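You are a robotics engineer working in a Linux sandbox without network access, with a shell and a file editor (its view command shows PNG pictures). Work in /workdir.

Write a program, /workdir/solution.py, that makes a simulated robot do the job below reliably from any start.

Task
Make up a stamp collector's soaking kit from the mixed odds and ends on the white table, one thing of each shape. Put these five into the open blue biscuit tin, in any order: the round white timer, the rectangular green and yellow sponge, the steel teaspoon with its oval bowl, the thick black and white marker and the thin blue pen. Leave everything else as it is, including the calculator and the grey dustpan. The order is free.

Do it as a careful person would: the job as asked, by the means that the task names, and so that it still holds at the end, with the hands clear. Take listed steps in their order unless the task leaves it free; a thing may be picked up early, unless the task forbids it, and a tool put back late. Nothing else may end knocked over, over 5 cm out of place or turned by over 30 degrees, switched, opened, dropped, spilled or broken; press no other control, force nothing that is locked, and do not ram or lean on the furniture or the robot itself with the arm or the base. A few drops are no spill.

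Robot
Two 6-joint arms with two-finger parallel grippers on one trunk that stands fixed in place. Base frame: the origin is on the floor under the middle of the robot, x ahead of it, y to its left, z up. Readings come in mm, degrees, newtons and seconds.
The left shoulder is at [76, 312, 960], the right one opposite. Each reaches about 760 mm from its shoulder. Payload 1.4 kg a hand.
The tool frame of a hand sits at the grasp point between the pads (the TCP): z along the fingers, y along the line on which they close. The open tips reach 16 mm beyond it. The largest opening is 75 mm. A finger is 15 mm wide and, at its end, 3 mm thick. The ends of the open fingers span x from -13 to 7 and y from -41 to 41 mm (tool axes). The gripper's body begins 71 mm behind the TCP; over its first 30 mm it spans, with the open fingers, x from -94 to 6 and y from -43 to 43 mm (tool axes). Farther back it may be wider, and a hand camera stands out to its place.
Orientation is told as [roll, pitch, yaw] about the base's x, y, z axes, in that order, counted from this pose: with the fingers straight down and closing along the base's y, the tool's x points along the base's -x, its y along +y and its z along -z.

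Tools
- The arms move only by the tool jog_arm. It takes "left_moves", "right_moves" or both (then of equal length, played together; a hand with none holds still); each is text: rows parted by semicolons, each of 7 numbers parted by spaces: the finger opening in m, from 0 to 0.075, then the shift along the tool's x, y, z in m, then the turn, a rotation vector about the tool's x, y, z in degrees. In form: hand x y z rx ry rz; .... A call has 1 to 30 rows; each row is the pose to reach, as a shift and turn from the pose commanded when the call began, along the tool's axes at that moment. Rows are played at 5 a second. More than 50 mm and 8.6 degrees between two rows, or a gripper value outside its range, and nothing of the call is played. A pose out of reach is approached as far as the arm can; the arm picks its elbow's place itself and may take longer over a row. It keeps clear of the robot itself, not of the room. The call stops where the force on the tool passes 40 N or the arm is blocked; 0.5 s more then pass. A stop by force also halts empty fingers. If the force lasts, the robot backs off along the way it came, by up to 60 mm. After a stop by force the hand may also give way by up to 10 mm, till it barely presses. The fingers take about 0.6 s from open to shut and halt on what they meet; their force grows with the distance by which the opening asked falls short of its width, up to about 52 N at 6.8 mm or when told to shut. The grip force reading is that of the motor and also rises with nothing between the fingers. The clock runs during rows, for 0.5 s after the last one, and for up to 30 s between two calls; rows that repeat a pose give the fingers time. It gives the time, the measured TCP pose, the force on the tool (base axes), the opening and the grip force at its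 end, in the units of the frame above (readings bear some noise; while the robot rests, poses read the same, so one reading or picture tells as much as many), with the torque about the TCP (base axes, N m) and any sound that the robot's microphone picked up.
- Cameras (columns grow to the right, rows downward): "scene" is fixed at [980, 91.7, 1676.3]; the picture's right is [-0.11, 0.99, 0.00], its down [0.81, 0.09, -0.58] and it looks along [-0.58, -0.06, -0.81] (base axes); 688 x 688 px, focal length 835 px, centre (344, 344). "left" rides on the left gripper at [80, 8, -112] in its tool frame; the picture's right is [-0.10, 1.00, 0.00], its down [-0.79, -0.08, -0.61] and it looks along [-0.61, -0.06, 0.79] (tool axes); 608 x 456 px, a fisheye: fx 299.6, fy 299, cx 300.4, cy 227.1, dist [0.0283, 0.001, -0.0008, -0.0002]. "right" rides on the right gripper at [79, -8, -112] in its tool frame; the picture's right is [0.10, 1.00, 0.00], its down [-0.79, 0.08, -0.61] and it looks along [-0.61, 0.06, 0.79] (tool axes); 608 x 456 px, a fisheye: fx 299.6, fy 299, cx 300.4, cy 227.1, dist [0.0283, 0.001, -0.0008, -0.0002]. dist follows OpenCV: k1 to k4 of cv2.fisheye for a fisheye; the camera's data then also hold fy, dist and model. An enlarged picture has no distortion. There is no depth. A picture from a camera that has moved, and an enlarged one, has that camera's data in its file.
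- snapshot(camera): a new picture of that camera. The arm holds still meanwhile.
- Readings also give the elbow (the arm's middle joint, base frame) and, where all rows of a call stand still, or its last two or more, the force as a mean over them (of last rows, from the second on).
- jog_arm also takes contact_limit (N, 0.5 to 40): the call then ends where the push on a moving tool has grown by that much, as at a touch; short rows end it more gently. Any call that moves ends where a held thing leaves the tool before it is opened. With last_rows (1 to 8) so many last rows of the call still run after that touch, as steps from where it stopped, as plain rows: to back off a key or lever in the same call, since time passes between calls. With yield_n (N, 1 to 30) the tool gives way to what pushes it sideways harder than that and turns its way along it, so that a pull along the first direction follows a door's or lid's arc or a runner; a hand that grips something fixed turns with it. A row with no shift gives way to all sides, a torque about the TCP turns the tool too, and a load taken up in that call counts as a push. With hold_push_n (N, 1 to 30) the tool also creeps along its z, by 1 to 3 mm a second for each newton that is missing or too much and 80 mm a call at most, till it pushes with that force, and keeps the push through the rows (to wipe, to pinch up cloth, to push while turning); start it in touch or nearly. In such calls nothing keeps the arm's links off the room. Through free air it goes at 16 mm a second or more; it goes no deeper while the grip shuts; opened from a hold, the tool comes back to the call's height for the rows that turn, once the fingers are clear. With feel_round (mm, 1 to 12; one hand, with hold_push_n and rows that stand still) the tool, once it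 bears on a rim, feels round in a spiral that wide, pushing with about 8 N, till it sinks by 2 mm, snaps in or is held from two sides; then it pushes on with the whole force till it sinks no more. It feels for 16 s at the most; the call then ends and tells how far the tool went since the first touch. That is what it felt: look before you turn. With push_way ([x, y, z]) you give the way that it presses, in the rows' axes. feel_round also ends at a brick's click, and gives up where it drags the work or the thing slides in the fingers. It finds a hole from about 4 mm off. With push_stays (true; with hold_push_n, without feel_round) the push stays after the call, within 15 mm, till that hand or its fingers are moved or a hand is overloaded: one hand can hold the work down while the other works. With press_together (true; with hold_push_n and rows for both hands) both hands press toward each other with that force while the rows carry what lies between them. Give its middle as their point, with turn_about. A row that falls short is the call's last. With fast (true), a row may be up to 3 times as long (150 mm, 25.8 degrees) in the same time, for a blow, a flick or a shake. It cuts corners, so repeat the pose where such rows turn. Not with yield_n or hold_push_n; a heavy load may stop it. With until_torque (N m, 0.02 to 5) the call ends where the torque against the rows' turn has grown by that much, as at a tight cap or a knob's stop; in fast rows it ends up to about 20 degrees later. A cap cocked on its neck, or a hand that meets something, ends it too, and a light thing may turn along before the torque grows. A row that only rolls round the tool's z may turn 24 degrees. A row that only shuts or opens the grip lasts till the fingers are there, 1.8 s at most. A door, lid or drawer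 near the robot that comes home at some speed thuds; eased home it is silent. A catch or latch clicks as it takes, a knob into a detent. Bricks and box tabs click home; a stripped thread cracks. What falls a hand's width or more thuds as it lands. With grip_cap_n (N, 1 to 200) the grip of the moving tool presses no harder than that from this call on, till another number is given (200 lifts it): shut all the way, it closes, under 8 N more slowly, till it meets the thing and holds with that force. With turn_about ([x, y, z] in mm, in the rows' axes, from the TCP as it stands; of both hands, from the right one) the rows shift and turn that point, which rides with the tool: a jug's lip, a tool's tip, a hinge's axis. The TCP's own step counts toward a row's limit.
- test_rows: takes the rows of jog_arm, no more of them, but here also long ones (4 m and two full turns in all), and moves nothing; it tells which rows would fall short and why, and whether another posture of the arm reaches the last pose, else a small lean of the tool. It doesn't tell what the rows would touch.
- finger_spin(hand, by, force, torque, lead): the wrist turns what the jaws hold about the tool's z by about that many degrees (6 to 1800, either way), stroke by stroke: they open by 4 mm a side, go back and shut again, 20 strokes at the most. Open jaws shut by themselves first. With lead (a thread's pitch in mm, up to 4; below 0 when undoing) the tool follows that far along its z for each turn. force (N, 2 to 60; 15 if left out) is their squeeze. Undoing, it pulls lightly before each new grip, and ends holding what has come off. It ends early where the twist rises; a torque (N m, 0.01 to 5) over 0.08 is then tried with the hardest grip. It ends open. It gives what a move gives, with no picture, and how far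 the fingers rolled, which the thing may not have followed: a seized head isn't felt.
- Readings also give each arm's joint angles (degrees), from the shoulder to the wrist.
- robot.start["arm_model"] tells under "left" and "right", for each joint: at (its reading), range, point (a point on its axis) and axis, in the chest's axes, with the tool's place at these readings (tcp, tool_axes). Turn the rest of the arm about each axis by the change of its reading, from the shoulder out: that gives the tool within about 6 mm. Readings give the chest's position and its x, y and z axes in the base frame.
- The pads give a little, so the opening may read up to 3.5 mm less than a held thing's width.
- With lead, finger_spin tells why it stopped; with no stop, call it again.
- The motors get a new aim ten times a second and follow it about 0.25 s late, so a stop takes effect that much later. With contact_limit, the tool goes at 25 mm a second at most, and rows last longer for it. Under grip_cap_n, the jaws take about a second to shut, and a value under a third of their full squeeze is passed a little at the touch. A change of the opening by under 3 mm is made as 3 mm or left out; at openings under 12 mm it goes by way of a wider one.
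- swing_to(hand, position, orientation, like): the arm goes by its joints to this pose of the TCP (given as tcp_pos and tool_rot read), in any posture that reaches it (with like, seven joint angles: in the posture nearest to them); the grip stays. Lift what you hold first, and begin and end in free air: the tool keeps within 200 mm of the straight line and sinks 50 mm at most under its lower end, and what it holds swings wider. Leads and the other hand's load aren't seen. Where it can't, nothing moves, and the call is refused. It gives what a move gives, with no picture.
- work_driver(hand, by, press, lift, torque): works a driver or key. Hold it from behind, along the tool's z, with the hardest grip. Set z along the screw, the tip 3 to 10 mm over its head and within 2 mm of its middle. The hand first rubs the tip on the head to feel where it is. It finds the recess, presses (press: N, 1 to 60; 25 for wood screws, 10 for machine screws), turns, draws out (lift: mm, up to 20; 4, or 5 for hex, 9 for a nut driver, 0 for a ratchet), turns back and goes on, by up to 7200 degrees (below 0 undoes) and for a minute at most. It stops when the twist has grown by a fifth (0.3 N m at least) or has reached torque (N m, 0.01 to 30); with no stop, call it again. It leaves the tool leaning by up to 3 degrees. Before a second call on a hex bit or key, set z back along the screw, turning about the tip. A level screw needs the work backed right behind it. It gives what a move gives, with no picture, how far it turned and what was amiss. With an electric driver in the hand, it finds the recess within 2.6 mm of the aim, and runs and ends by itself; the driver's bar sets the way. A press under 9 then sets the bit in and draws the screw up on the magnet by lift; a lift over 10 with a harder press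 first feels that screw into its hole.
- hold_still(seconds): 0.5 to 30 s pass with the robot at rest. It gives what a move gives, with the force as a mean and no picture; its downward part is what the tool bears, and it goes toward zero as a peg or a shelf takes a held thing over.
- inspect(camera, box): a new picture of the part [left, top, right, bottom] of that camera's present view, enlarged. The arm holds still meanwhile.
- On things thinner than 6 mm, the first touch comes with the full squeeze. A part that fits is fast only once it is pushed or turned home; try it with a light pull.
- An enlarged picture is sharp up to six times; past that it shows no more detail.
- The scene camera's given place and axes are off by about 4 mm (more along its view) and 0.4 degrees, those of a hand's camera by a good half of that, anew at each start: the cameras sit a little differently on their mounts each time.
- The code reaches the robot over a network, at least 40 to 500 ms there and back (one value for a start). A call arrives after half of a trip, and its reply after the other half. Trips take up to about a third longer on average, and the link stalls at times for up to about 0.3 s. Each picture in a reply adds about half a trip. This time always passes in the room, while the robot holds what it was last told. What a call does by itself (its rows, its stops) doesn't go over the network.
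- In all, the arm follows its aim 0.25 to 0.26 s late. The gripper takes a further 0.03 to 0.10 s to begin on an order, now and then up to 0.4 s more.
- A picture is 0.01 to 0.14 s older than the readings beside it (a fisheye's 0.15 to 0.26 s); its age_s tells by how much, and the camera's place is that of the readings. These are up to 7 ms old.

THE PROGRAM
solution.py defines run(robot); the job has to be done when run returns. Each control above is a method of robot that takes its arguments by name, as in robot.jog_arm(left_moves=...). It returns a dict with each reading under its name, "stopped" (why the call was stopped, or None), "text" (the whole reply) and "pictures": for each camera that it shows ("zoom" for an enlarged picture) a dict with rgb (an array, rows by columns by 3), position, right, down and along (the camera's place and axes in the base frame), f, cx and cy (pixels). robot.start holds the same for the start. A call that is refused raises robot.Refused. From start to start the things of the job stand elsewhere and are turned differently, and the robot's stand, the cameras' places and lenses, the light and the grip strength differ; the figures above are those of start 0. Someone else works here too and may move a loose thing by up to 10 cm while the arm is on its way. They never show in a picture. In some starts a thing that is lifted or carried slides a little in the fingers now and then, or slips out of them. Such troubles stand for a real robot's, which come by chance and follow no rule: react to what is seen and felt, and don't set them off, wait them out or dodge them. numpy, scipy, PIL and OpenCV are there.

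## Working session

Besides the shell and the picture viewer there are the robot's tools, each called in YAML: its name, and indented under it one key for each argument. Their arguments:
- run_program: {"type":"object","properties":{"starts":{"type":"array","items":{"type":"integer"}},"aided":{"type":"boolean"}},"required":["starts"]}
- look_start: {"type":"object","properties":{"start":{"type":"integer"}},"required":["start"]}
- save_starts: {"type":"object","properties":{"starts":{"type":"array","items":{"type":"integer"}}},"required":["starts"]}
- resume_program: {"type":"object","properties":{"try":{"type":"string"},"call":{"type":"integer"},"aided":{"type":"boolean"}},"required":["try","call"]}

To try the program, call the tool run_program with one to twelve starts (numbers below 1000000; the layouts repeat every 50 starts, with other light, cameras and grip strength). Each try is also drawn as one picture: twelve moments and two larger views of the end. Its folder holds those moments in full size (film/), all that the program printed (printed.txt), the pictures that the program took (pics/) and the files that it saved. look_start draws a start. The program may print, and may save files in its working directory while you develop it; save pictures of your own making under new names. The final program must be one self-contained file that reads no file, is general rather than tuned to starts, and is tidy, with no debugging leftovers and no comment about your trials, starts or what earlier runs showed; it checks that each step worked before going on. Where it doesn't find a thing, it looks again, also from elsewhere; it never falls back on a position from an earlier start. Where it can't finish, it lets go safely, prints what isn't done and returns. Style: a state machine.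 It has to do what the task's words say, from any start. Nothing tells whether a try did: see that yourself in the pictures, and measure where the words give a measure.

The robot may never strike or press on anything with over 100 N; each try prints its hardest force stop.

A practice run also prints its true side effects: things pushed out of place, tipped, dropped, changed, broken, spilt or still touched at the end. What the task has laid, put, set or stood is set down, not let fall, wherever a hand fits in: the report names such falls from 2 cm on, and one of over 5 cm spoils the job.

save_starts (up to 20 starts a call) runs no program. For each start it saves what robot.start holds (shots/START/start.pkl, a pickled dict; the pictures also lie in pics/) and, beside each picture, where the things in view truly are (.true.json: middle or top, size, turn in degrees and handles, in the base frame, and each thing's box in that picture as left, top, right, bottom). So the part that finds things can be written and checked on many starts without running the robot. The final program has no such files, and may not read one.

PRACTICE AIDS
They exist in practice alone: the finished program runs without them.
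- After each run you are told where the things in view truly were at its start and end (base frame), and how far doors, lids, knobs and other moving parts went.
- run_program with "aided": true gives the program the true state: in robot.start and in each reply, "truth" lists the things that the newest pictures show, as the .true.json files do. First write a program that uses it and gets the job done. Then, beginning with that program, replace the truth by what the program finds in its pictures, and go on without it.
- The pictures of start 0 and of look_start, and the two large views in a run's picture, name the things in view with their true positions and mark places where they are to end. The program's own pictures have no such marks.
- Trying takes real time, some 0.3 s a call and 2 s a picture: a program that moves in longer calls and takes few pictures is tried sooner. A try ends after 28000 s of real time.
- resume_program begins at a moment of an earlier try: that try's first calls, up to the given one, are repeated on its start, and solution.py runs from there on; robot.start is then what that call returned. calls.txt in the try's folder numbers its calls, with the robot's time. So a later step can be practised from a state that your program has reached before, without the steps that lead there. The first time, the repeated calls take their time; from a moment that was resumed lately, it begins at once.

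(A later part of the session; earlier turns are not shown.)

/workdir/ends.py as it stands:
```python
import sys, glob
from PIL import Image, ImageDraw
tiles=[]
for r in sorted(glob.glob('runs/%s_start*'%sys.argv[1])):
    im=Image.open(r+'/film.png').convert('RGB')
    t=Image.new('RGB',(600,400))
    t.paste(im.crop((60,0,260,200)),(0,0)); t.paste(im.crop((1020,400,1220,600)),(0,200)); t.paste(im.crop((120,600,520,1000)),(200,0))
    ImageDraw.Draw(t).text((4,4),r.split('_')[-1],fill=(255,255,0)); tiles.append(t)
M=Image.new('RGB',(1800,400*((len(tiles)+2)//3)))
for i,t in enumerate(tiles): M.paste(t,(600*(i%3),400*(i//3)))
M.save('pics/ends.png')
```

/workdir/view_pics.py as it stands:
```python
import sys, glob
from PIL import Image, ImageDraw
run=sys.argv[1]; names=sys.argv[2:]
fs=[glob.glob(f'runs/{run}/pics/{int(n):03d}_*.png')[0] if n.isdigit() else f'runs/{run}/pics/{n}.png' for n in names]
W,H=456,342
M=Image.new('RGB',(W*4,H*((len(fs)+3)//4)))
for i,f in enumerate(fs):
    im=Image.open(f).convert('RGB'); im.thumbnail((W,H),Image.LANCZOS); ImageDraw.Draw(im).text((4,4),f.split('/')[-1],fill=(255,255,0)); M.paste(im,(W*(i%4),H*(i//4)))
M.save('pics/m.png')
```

```bash
cd /workdir && python3 view_pics.py 058_start787 118 129 134 156 160 170 181 203 214 218 384 387; cat src/g_arm.py; ls runs/058_start787/pics | grep -v png | head -3; head -5 runs/058_start787/calls.txt
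```

```text
# ---------------------------------------------------------------- moving an arm

PARKED = {"left": np.array([40.0, 300, 230, 10, 0, 0]), "right": np.array([-40.0, 300, 230, 10, 0, 0])}
ROWS_PER_CALL = 24
UNSEEN_CLUTTER = 25.0
STICKING = 26.0    # the most that joint friction swallows of a move
LIGHT_TOUCH = 5.0  # how far the command may lie beyond what the hand touches
LOWEST_EYE = TABLE + 105  # from lower down, a hand's camera sees flat things too much from the side
WELL_IN_VIEW = 50.0       # a thing that lies farther along the tool's x runs out of the picture
HELD_SPREAD = np.array([1.0, 4, 1.5, 1.5, 1, 1.5])
SWINGS = (-10, 10, -20, 20, -32, 32, -45, 45)


class Trouble(Exception):
    """A step didn't work."""


class Arm:
    """One arm with its gripper and camera. Moves are counted from where it is read to be, so its lag cancels."""

    def __init__(self, robot, side, world):
        self.robot, self.side, self.world = robot, side, world
        self.opening = FULL_OPENING
        self.load, self.held = None, None  # the form of the thing in the hand, and its pose in tool axes
        self.parked = side == "left"
        self.note(robot.start)
        view = View(robot.start["pictures"][side])
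        self.told_mount = inverse(self.reading) @ view.camera
        self.mount = shifted(self.told_mount, -finger_offset(view.seen_from(self.told_mount), self.gap))

    def note(self, reply):
        self.reading = pose(turn("xyz", reply[f"{self.side}_tool_rot"]) @ FINGERS_DOWN, reply[f"{self.side}_tcp_pos"])
        self.gap = reply[f"{self.side}_finger_gap"]

    @property
    def tool(self):
        return self.world.corrected(self.side, self.reading)

    @property
    def tips(self):
        return apply(self.tool, fingertips(self.gap))

    def points(self):
        """Points on the hand and on what it holds, with room for that to slide down, in tool axes."""
        hand = hand_points(max(self.gap, self.opening))
        if not self.load:
            return hand
        return np.vstack([hand, apply(self.held, underside(self.load) - self.load.size[2] / 4 * UP)])

    # -- seeing

    def shot(self, box=None, white=None, picture=None):
        """A picture in tool axes, with the hand masked out. The pose of the held thing is measured in it."""
        view = View(picture or take_picture(self.robot, self.side, box), white)
        self.reading = view.camera @ inverse(self.told_mount)
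        view = view.seen_from(self.mount)
        for part in hand_bodies(self.gap):
            view.block(part)
        if self.load:
            self.find_load(view)
            view.block(self.load.points(self.held))
        return Shot(self.side, view, self.reading, self.mount, self.shot)

    def look(self, on_table=(), in_tin=(), picture=None):
        return self.world.observe(self.shot(picture=picture), on_table, in_tin)

    def find_load(self, view):
        """Measures how the held thing lies. It may have slid down, or swung about the pads."""
        about_pads, unmoved = shifted(self.held, -PAD), shifted(np.eye(4), PAD)
        shape = self.load.moved(about_pads)
        guesses = [shifted(unmoved, -slide * self.held[:3, 2]) for slide in range(7, shape.size[2] - 15, 7)]
        guesses += [pose(turn("y", swing), PAD) for swing in SWINGS if shape.period]
        still, *moved = (fit(view, shape, guess, HELD_SPREAD) for guess in (unmoved, *guesses))
        best = max(moved, key=lambda sighting: sighting.merit)
        best = best if best.merit > still.merit + 0.1 else still
        if best.beats(shape.sure):
            self.held = best.pose @ about_pads

    # -- moving

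    def play(self, path, **options):
        """Plays a chain of readings that begins with the present one."""
        self.parked = False
        for first in range(0, len(path) - 1, ROWS_PER_CALL):
            steps = inverse(path[first]) @ path[first + 1:first + 1 + ROWS_PER_CALL]
            rows = np.c_[np.full(len(steps), self.opening / 1000), steps[:, :3, 3] / 1000,
                         Rotation.from_matrix(steps[:, :3, :3]).as_rotvec(degrees=True)]
            text = ";".join(" ".join(f"{value:.5f}" for value in row) for row in rows)
            reply = self.robot.jog_arm(**{f"{self.side}_moves": text}, **options)
            self.note(reply)
            if reply["stopped"]:
                raise Trouble(f"the {self.side} arm was stopped: {reply['stopped']}")

    def follow(self, postures, step):
        """Goes through postures, as far as it can reach, in rows of about a step's length."""
        postures = np.vstack([posture(self.side, self.reading), drawn_in(self.side, postures)])
        tools = tool_in(self.side, postures)
        turns = np.degrees(Rotation.from_matrix((inverse(tools[:-1]) @ tools[1:])[:, :3, :3]).magnitude())
        turns = np.maximum(turns, abs(np.diff(postures[:, [0, 3, 4, 5]], axis=0)).max(1))
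        lengths = np.linalg.norm(np.diff(tools[:, :3, 3], axis=0), axis=1)
        run = np.r_[0, np.cumsum(np.maximum(lengths / step, turns / 6.5) + 1e-6)]
        rows = np.linspace(0, run[-1], int(run[-1]) + 2)
        self.play(tool_in(self.side, np.stack([np.interp(rows, run, column) for column in postures.T], 1)))
        self.world.loosen(self.side, ERROR_PER_ROW * np.sqrt(run[-1] * step / 30))

    def posture_for(self, tool):
        return posture(self.side, self.world.as_read(self.side, tool))

    def glide(self, tool, step=20.0):
        self.follow(self.posture_for(tool)[None], step)

    def rise(self, height):
        """Straight up until the TCP is at a height."""
        goal = shifted(self.tool, (height - self.tool[2, 3]) * UP)
        for _ in range(4):
            if self.tool[2, 3] < height - 6:
                self.glide(goal)

    def travel(self, goal):
        """Goes to a pose, over all that lies between."""
        relief = Relief(self.world, (self.tool[:3, 3] + goal[:3, 3]) / 2, 600.0, 3.0)
        postures = np.linspace(posture(self.side, self.reading), self.posture_for(goal), 25)
        points = apply(self.world.corrected(self.side, tool_in(self.side, postures)), self.points())
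        ground = TABLE + UNSEEN_CLUTTER * (np.linalg.norm(goal[:2, 3] - self.tool[:2, 3]) > 70)
        lifts = np.maximum(np.maximum(relief.heights(points, 18), ground) + 22 - points[..., 2], 0).max(-1)
        lifts = np.max([np.pad(lifts, 2)[i:i + len(lifts)] for i in range(5)], axis=0)
        self.rise(self.tool[2, 3] + lifts[0])
        postures[:, 2] += lifts
        postures[0] = posture(self.side, self.reading)
        self.follow(postures[1:], 28.0 if self.load else 38.0)
        for _ in range(3):
            miss = twist_between(self.tool, goal)
            if np.linalg.norm(miss[3:]) > 9 or np.linalg.norm(miss[:3]) > 3:
                self.glide(goal)

    def hover_over(self, tool, clearance):
        """The pose above another from which the hand can come straight down to it."""
        relief = Relief(self.world, tool[:3, 3], 300.0, 2.0)
        points = apply(tool, self.points())
        lift = (np.maximum(relief.heights(points, 22), TABLE) - points[..., 2]).max()
        return shifted(tool, max(lift + clearance, 0.0) * UP)

    def vantage_over(self, tool, target, clearance):
        """A hover over a pose, drawn back as far as is needed to have a target point well in the picture."""
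        hover = self.hover_over(tool, clearance)
        hover = shifted(hover, max(LOWEST_EYE - (hover @ self.mount)[2, 3], 0.0) * UP)
        too_far = max((target - hover[:3, 3]) @ hover[:3, 0] - WELL_IN_VIEW, 0.0)
        back = hover[:3, 0] * [1, 1, 0]
        return self.hover_over(shifted(hover, too_far * back / (back @ back)), clearance)

    def is_over(self, tool, aside, turned):
        """Whether the hand is straight above a pose, or as near to that as it can reach."""
        above = drawn_in(self.side, self.posture_for(shifted(tool, (self.tool - tool)[2, 3] * UP)))
        return np.less(separation(self.reading, tool_in(self.side, above)), (aside, turned)).all()

    def lower(self, goal, overrun, up=UP):
        """Comes down in steps to a pose, and by overrun beyond it, until it touches. Gives the height that is left."""
        def height():
            return (self.tool - goal)[:3, 3] @ up

        start, missing = height(), 0.0
        if np.linalg.norm((self.tool - goal)[:3, 3] - start * up) > 5:
            self.glide(shifted(goal, start * up))
            start = height()
        for _ in range(24):
            before = height()
            if before < 1.0 - overrun:
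                break
            step = min(max(before / 2.5, 4.0), 16.0, max(before + overrun, 2.0))
            self.glide(shifted(goal, (before - step) * up), 10.0)
            gained = before - height()
            missing = missing + step - max(gained, 0.0) if gained < 0.5 * step else 0.0
            moving = start - height() > 4.0
            if missing > (np.clip(2 * before, LIGHT_TOUCH, STICKING) if moving else STICKING):
                break
        if missing > 2 * LIGHT_TOUCH:
            self.glide(shifted(self.tool, (missing - LIGHT_TOUCH) * up))
        return height()

    def holds(self, form):
        least, most = HANDLING[form].gaps
        return least < self.gap < most

    def set_fingers(self, opening, **options):
        self.opening = opening
        self.play(np.array([self.reading] * 3), **options)

    def let_go(self, form):
        """Opens the fingers no wider than is needed."""
        self.load = None
        self.set_fingers(min(max(HANDLING[form].release, self.gap + 10, self.opening), FULL_OPENING))

    def ease_up(self, height):
        """Rises, slowly at first so that nothing comes along."""
        self.glide(shifted(self.tool, np.clip(height - self.tool[2, 3], 0, 40) * UP), 7.0)
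        self.rise(height)

    def withdraw(self, height):
        self.ease_up(height)
        self.set_fingers(FULL_OPENING)

    def park(self):
        if not self.parked:
            self.travel(self.world.corrected(self.side, tool_in(self.side, PARKED[self.side])))
            self.parked = True
000_left.json
000_right.json
000_scene.json
1 5.9 s inspect
2 9.6 s jog_arm
3 10.0 s snapshot
4 20.2 s jog_arm
5 20.7 s snapshot
```

View /workdir/pics/m.png

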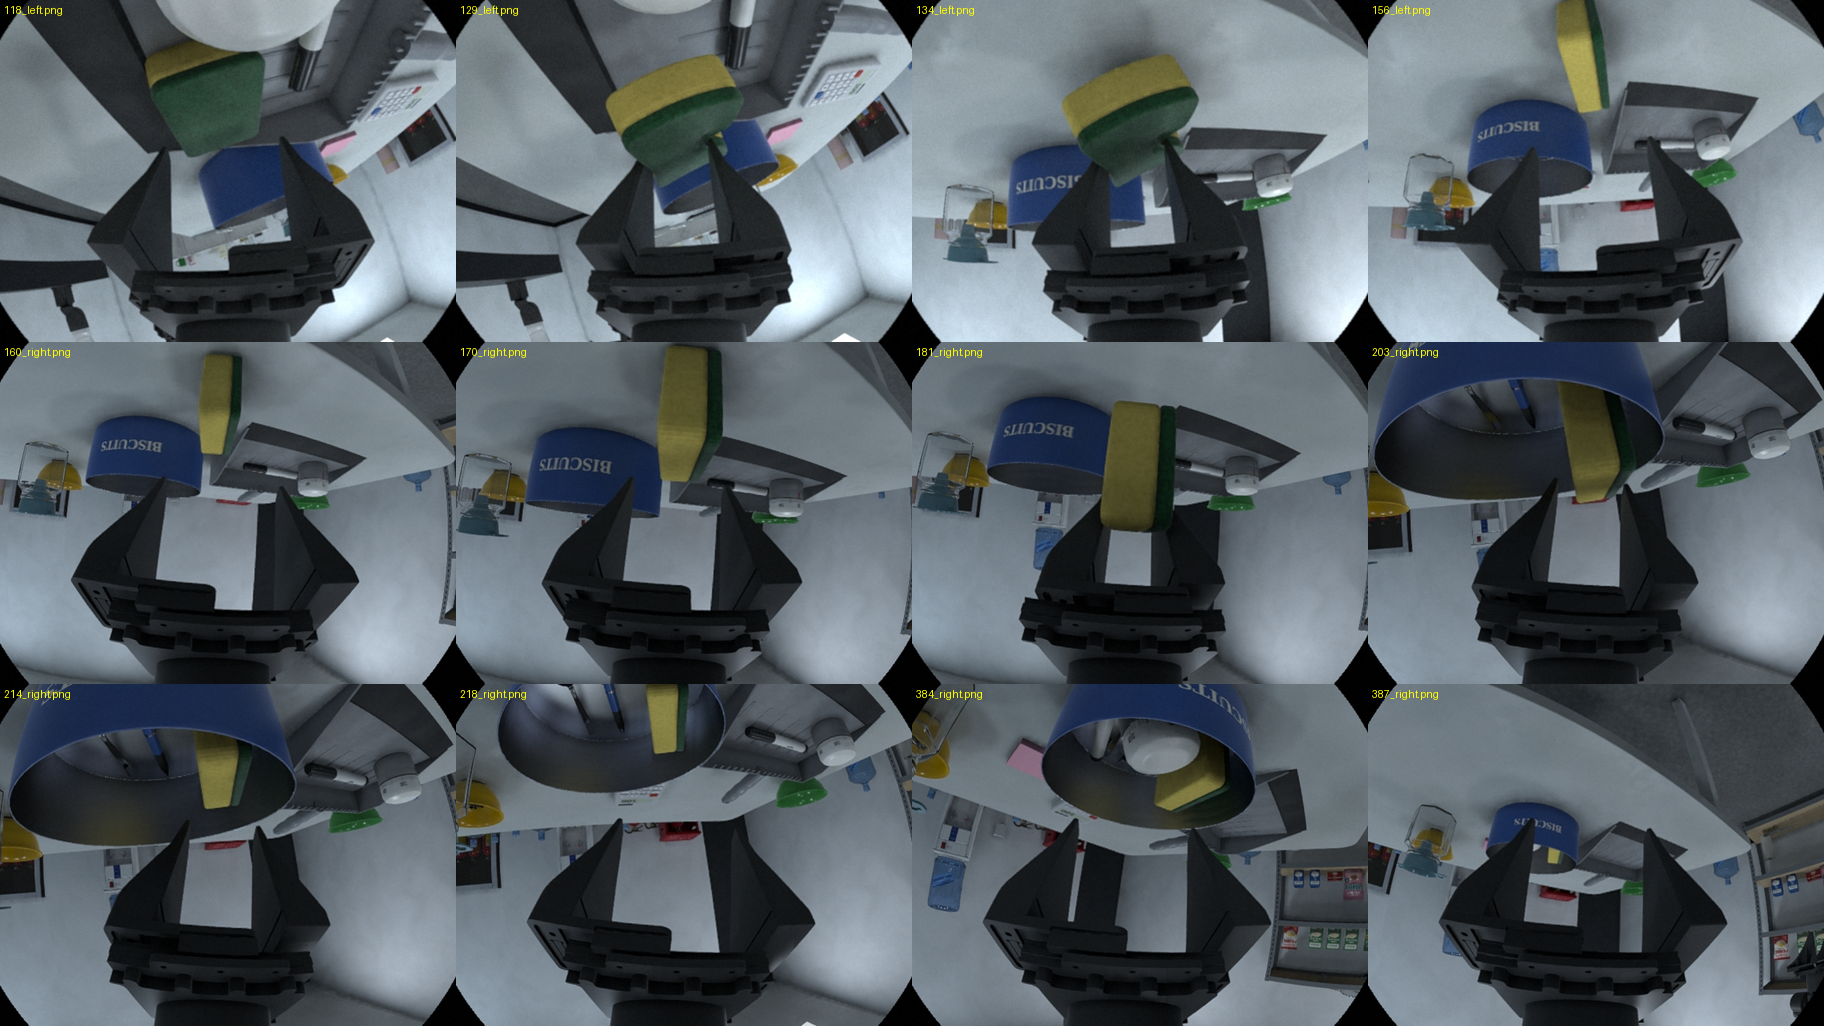

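run_program:
  starts: [791,793,794,796,797,798,799,801,802,804,806,808]

```text
start 791: the program ran to its end; ended at 408 s after 333 calls; force stops 0; side effects: none; picture: runs/059_start791/film.png
truly, at the start (base frame, mm): kitchen timer middle [529.0, 280.0, 771.0], turned -90.0 degrees; biscuit tin top [589.0, -50.0, 754.0], turned -90.0 degrees; sponge middle [512.0, 175.0, 770.0]; marker pen middle [589.0, 220.0, 763.0], turned -90.0 degrees; teaspoon middle [385.0, -96.0, 757.0], turned 13.0 degrees; pen middle [347.0, -247.0, 755.0], turned 100.0 degrees; biscuit tin middle [589.0, -50.0, 792.0], turned -90.0 degrees; dial middle [529.0, 280.0, 802.0], turned to 0.0 degrees (shut 0.0, open 355.0)
truly, at the end (base frame, mm): kitchen timer middle [567.0, -81.0, 782.0], turned -70.0 degrees; biscuit tin top [589.0, -53.0, 754.0], turned -90.0 degrees; sponge middle [579.0, -11.0, 787.0]; marker pen middle [617.0, -104.0, 767.0], turned 29.0 degrees; teaspoon middle [588.0, -87.0, 761.0], turned 14.0 degrees; pen middle [573.0, -58.0, 758.0], turned -161.0 degrees
truly, parts that move: dial turns from 0 (shut) to 355 (open) degrees: 0 at the start, 0 to 0 on the way, 0 at the end
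All five things are in the tin.

start 793: the program ran to its end; ended at 465 s after 334 calls; force stops 0; side effects: none; picture: runs/059_start793/film.png
truly, at the start (base frame, mm): kitchen timer middle [569.0, 180.0, 771.0], turned -90.0 degrees; biscuit tin top [615.0, -134.0, 754.0], turned -177.0 degrees; sponge middle [552.0, 75.0, 770.0]; marker pen middle [629.0, 120.0, 763.0], turned -90.0 degrees; teaspoon middle [425.0, -60.0, 757.0], turned -153.0 degrees; pen middle [503.0, -422.0, 755.0], turned -76.0 degrees; biscuit tin middle [615.0, -134.0, 792.0], turned -177.0 degrees
truly, at the end (base frame, mm): kitchen timer middle [611.0, -108.0, 803.0], turned -107.0 degrees; sponge middle [604.0, -105.0, 770.0]; marker pen middle [622.0, -154.0, 763.0], turned -171.0 degrees; teaspoon middle [626.0, -174.0, 761.0], turned -164.0 degrees; pen middle [617.0, -143.0, 758.0], turned 8.0 degrees
truly, parts that move: dial turns from 0 (shut) to 355 (open) degrees: 0 at the start, 0 to 0 on the way, 0 at the end
All five things are in the tin.

start 794: the program ran to its end; ended at 388 s after 328 calls; force stops 0; side effects: none; picture: runs/059_start794/film.png
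truly, at the start (base frame, mm): kitchen timer middle [534.0, 230.0, 771.0], turned -90.0 degrees; biscuit tin top [594.0, -100.0, 754.0], turned -90.0 degrees; sponge middle [517.0, 125.0, 770.0]; marker pen middle [594.0, 170.0, 763.0], turned -90.0 degrees; teaspoon middle [384.0, 49.0, 757.0], turned 66.0 degrees; pen middle [463.0, -251.0, 755.0], turned 12.0 degrees; biscuit tin middle [594.0, -100.0, 792.0], turned -90.0 degrees; dial middle [534.0, 230.0, 802.0], turned to 0.0 degrees (shut 0.0, open 355.0)
truly, at the end (base frame, mm): kitchen timer middle [584.0, -78.0, 803.0], turned -84.0 degrees; biscuit tin top [594.0, -105.0, 754.0], turned -90.0 degrees; sponge middle [584.0, -75.0, 770.0]; marker pen middle [611.0, -153.0, 762.0], turned 14.0 degrees; teaspoon middle [596.0, -138.0, 761.0], turned 22.0 degrees; pen middle [604.0, -117.0, 758.0], turned 20.0 degrees
truly, parts that move: dial turns from 0 (shut) to 355 (open) degrees: 0 at the start, 0 to 0 on the way, 0 at the end
All five things are in the tin.

start 796: the program ran to its end; ended at 520 s after 329 calls; force stops 0; side effects: none; picture: runs/059_start796/film.png
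truly, at the start (base frame, mm): kitchen timer middle [590.0, 257.0, 771.0], turned -90.0 degrees; biscuit tin top [650.0, -73.0, 754.0], turned -90.0 degrees; sponge middle [573.0, 152.0, 770.0]; marker pen middle [650.0, 197.0, 763.0], turned -90.0 degrees; teaspoon middle [503.0, -15.0, 757.0], turned 85.0 degrees; pen middle [599.0, -324.0, 755.0], turned 42.0 degrees
truly, at the end (base frame, mm): kitchen timer middle [650.0, -48.0, 803.0], turned -95.0 degrees; biscuit tin top [654.0, -72.0, 754.0], turned -89.0 degrees; sponge middle [645.0, -46.0, 770.0]; marker pen middle [668.0, -121.0, 764.0], turned -165.0 degrees; teaspoon middle [675.0, -99.0, 761.0], turned 22.0 degrees; pen middle [662.0, -89.0, 759.0], turned 21.0 degrees
truly, parts that move: dial turns from 0 (shut) to 355 (open) degrees: 0 at the start, 0 to 0 on the way, 0 at the end
All five things are in the tin.

start 797: the program ran to its end; ended at 437 s after 347 calls; force stops 0; side effects: none; picture: runs/059_start797/film.png
truly, at the start (base frame, mm): kitchen timer middle [604.0, 230.0, 771.0], turned -90.0 degrees; biscuit tin top [646.0, -92.0, 754.0], turned -7.0 degrees; sponge middle [587.0, 125.0, 770.0]; marker pen middle [664.0, 170.0, 763.0], turned -90.0 degrees; teaspoon middle [405.0, -86.0, 757.0], turned -89.0 degrees; pen middle [563.0, -377.0, 755.0], turned -154.0 degrees
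truly, at the end (base frame, mm): kitchen timer middle [640.0, -67.0, 807.0], turned -85.0 degrees; biscuit tin top [645.0, -90.0, 754.0], turned -7.0 degrees; sponge middle [632.0, -66.0, 773.0]; marker pen middle [667.0, -140.0, 764.0], turned 25.0 degrees; teaspoon middle [661.0, -124.0, 761.0], turned -163.0 degrees; pen middle [643.0, -98.0, 758.0], turned -160.0 degrees
truly, parts that move: dial turns from 0 (shut) to 355 (open) degrees: 0 at the start, 0 to 0 on the way, 0 at the end
lift, timer: not held: the fingers stand at 0 mm
All five things are in the tin.

start 798: the program ran to its end; ended at 371 s after 271 calls; force stops 0; side effects: none; picture: runs/059_start798/film.png
truly, at the start (base frame, mm): kitchen timer middle [490.0, 189.0, 771.0], turned -90.0 degrees; biscuit tin top [550.0, -141.0, 754.0], turned -90.0 degrees; sponge middle [473.0, 84.0, 770.0]; marker pen middle [550.0, 129.0, 763.0], turned -90.0 degrees; teaspoon middle [410.0, -92.0, 757.0], turned 87.0 degrees; pen middle [425.0, -406.0, 755.0], turned -147.0 degrees; biscuit tin middle [550.0, -141.0, 792.0], turned -90.0 degrees; dial middle [490.0, 189.0, 802.0], turned to 0.0 degrees (shut 0.0, open 355.0)
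truly, at the end (base frame, mm): kitchen timer middle [551.0, -114.0, 803.0], turned -118.0 degrees; biscuit tin top [550.0, -144.0, 754.0], turned -90.0 degrees; sponge middle [547.0, -115.0, 770.0]; marker pen middle [565.0, -190.0, 763.0], turned 11.0 degrees; teaspoon middle [550.0, -174.0, 761.0], turned 19.0 degrees; pen middle [540.0, -157.0, 759.0], turned -164.0 degrees
truly, parts that move: dial turns from 0 (shut) to 355 (open) degrees: 0 at the start, 0 to 0 on the way, 0 at the end
aim, teaspoon: it isn't seen as it was from above
All five things are in the tin.

start 799: the program ran to its end; ended at 396 s after 283 calls; force stops 0; side effects: none; picture: runs/059_start799/film.png
truly, at the start (base frame, mm): kitchen timer middle [555.0, 180.0, 771.0], turned -90.0 degrees; biscuit tin top [601.0, -226.0, 754.0], turned 3.0 degrees; sponge middle [538.0, 75.0, 770.0]; marker pen middle [615.0, 120.0, 763.0], turned -90.0 degrees; teaspoon middle [453.0, -142.0, 757.0], turned -89.0 degrees; pen middle [574.0, -429.0, 755.0], turned -168.0 degrees; dial middle [555.0, 180.0, 802.0], turned to 0.0 degrees (shut 0.0, open 355.0); biscuit tin middle [601.0, -226.0, 792.0], turned 3.0 degrees; dustpan middle [633.0, 120.0, 782.0], turned 180.0 degrees
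truly, at the end (base frame, mm): kitchen timer middle [598.0, -196.0, 803.0], turned -119.0 degrees; biscuit tin top [601.0, -224.0, 754.0], turned 3.0 degrees; sponge middle [593.0, -195.0, 770.0]; marker pen middle [601.0, -256.0, 763.0], turned -179.0 degrees; teaspoon middle [606.0, -275.0, 761.0], turned -172.0 degrees; pen middle [602.0, -235.0, 759.0], turned -173.0 degrees
truly, parts that move: dial turns from 0 (shut) to 355 (open) degrees: 0 at the start, 0 to 0 on the way, 0 at the end
All five things are in the tin.

start 801: the program ran to its end; ended at 522 s after 324 calls; force stops 0; side effects: none; picture: runs/059_start801/film.png
truly, at the start (base frame, mm): kitchen timer middle [590.0, 199.0, 771.0], turned -90.0 degrees; biscuit tin top [622.0, -109.0, 754.0], turned -8.0 degrees; sponge middle [573.0, 94.0, 770.0]; marker pen middle [650.0, 139.0, 763.0], turned -90.0 degrees; teaspoon middle [426.0, -134.0, 757.0], turned -94.0 degrees; pen middle [629.0, -389.0, 755.0], turned 176.0 degrees
truly, at the end (base frame, mm): kitchen timer middle [615.0, -86.0, 803.0], turned -85.0 degrees; biscuit tin top [623.0, -109.0, 754.0], turned -8.0 degrees; sponge middle [614.0, -82.0, 770.0]; marker pen middle [630.0, -137.0, 764.0], turned -170.0 degrees; teaspoon middle [635.0, -156.0, 761.0], turned -162.0 degrees; pen middle [626.0, -119.0, 758.0], turned -171.0 degrees
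truly, parts that move: dial turns from 0 (shut) to 355 (open) degrees: 0 at the start, 0 to 0 on the way, 0 at the end
All five things are in the tin.

start 802: the program ran to its end; ended at 440 s after 324 calls; force stops 0; side effects: none; picture: runs/059_start802/film.png
truly, at the start (base frame, mm): kitchen timer middle [551.0, 230.0, 771.0], turned -90.0 degrees; biscuit tin top [585.0, -114.0, 754.0], turned -17.0 degrees; sponge middle [534.0, 125.0, 770.0]; marker pen middle [611.0, 170.0, 763.0], turned -90.0 degrees; teaspoon middle [350.0, -142.0, 757.0], turned 88.0 degrees; pen middle [413.0, -297.0, 755.0], turned -148.0 degrees; biscuit tin middle [585.0, -114.0, 792.0], turned -17.0 degrees; dial middle [551.0, 230.0, 802.0], turned to 0.0 degrees (shut 0.0, open 355.0); funnel middle [677.0, -320.0, 856.0], turned -90.0 degrees
truly, at the end (base frame, mm): kitchen timer middle [583.0, -87.0, 803.0], turned -87.0 degrees; biscuit tin top [589.0, -120.0, 754.0], turned -16.0 degrees; sponge middle [573.0, -89.0, 770.0]; marker pen middle [601.0, -175.0, 762.0], turned 11.0 degrees; teaspoon middle [596.0, -154.0, 761.0], turned 14.0 degrees; pen middle [592.0, -126.0, 758.0], turned -160.0 degrees
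truly, parts that move: dial turns from 0 (shut) to 355 (open) degrees: 0 at the start, 0 to 0 on the way, 0 at the end
All five things are in the tin.

start 804: the program ran to its end; ended at 304 s after 253 calls; force stops 1, the hardest at 40 N; side effects: none; picture: runs/059_start804/film.png
truly, at the start (base frame, mm): kitchen timer middle [524.0, 180.0, 771.0], turned -90.0 degrees; biscuit tin top [571.0, -156.0, 754.0], turned 70.0 degrees; sponge middle [507.0, 75.0, 770.0]; marker pen middle [584.0, 120.0, 763.0], turned -90.0 degrees; teaspoon middle [395.0, -206.0, 757.0], turned 82.0 degrees; pen middle [391.0, -386.0, 755.0], turned -72.0 degrees; biscuit tin middle [571.0, -156.0, 792.0], turned 70.0 degrees; dial middle [524.0, 180.0, 802.0], turned to 0.0 degrees (shut 0.0, open 355.0)
truly, at the end (base frame, mm): kitchen timer middle [566.0, -129.0, 803.0], turned -120.0 degrees; sponge middle [557.0, -128.0, 770.0]; marker pen middle [583.0, -179.0, 763.0], turned -160.0 degrees; teaspoon middle [582.0, -200.0, 761.0], turned 14.0 degrees; pen middle [575.0, -165.0, 759.0], turned 16.0 degrees; funnel middle [677.0, -370.0, 856.0], turned -90.0 degrees
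truly, parts that move: dial turns from 0 (shut) to 355 (open) degrees: 0 at the start, 0 to 0 on the way, 0 at the end
lift, teaspoon: the right arm was stopped: stopped in row 1 (right hand): the held thing left the tool; the commanded pose is now the measured one
grip, teaspoon: the right arm was stopped: stopped in row 2 (right hand): the force on the tool passed its limit at 40 N (the readings are from after the stop); the commanded pose is now the measured one
All five things are in the tin.

start 806: the program ran to its end; ended at 537 s after 357 calls; force stops 0; side effects: none; picture: runs/059_start806/film.png
truly, at the start (base frame, mm): kitchen timer middle [537.0, 180.0, 771.0], turned -90.0 degrees; biscuit tin top [600.0, -119.0, 754.0], turned 93.0 degrees; sponge middle [520.0, 75.0, 770.0]; marker pen middle [597.0, 120.0, 763.0], turned -90.0 degrees; teaspoon middle [372.0, -230.0, 757.0], turned 128.0 degrees; pen middle [464.0, -321.0, 755.0], turned 94.0 degrees; biscuit tin middle [600.0, -119.0, 792.0], turned 93.0 degrees; dial middle [537.0, 180.0, 802.0], turned to 0.0 degrees (shut 0.0, open 355.0)
truly, at the end (base frame, mm): kitchen timer middle [593.0, -96.0, 803.0], turned -79.0 degrees; biscuit tin top [599.0, -119.0, 754.0], turned 93.0 degrees; sponge middle [586.0, -95.0, 770.0]; marker pen middle [616.0, -149.0, 764.0], turned 9.0 degrees; teaspoon middle [616.0, -166.0, 761.0], turned -163.0 degrees; pen middle [600.0, -133.0, 760.0], turned -169.0 degrees; funnel middle [677.0, -370.0, 856.0], turned -90.0 degrees
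truly, parts that move: dial turns from 0 (shut) to 355 (open) degrees: 0 at the start, 0 to 0.1 on the way, 0.1 at the end
lift, timer: the right arm was stopped: stopped in row 5 (right hand): the held thing left the tool; the commanded pose is now the measured one
All five things are in the tin.

start 808: the program ran to its end; ended at 409 s after 337 calls; force stops 0; side effects: none; picture: runs/059_start808/film.png
truly, at the start (base frame, mm): kitchen timer middle [608.0, 180.0, 771.0], turned -90.0 degrees; biscuit tin top [612.0, -158.0, 754.0], turned -95.0 degrees; sponge middle [591.0, 75.0, 770.0]; marker pen middle [668.0, 120.0, 763.0], turned -90.0 degrees; teaspoon middle [470.0, -165.0, 757.0], turned 88.0 degrees; pen middle [451.0, -328.0, 755.0], turned 60.0 degrees; biscuit tin middle [612.0, -158.0, 792.0], turned -95.0 degrees
truly, at the end (base frame, mm): kitchen timer middle [610.0, -131.0, 803.0], turned -80.0 degrees; biscuit tin top [612.0, -155.0, 754.0], turned -95.0 degrees; sponge middle [605.0, -131.0, 770.0]; marker pen middle [621.0, -190.0, 763.0], turned -159.0 degrees; teaspoon middle [628.0, -207.0, 761.0], turned 14.0 degrees; pen middle [611.0, -169.0, 760.0], turned 18.0 degrees
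truly, parts that move: dial turns from 0 (shut) to 355 (open) degrees: 0 at the start, 0 to 0 on the way, 0 at the end
All five things are in the tin.
```

```bash
cd /workdir && python3 ends.py 059; ls runs/059_start804/pics | grep png | tr '\n' ' '; echo; ls runs/059_start791/pics | grep png | tr '\n' ' '
```

```text
000_left.png 000_right.png 000_scene.png 003_right.png 009_right.png 027_right.png 028_zoom.png 032_right.png 039_right.png 054_right.png 055_zoom.png 059_right.png 067_right.png 079_right.png 082_right.png 103_right.png 107_right.png 115_right.png 126_right.png 131_right.png 151_right.png 154_right.png 160_right.png 168_right.png 170_right.png 186_right.png 190_right.png 194_right.png 203_right.png 216_right.png 219_right.png 238_right.png 241_right.png 246_right.png 257_right.png 262_right.png 264_right.png 266_right.png 280_right.png 281_scene.png 284_right.png 287_scene.png 
000_left.png 000_right.png 000_scene.png 001_zoom.png 006_right.png 011_right.png 023_right.png 030_right.png 054_right.png 058_right.png 066_right.png 076_right.png 083_right.png 102_right.png 106_left.png 113_left.png 124_left.png 129_left.png 142_left.png 146_left.png 150_right.png 156_right.png 167_right.png 170_right.png 180_right.png 193_right.png 196_right.png 202_left.png 211_left.png 224_left.png 229_left.png 241_left.png 247_right.png 255_right.png 266_right.png 271_right.png 285_right.png 286_zoom.png 290_left.png 295_left.png 307_left.png 310_left.png 327_left.png 332_right.png 338_right.png 350_right.png 353_right.png 367_right.png 368_zoom.png 369_zoom.png 372_right.png 374_scene.png 
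```

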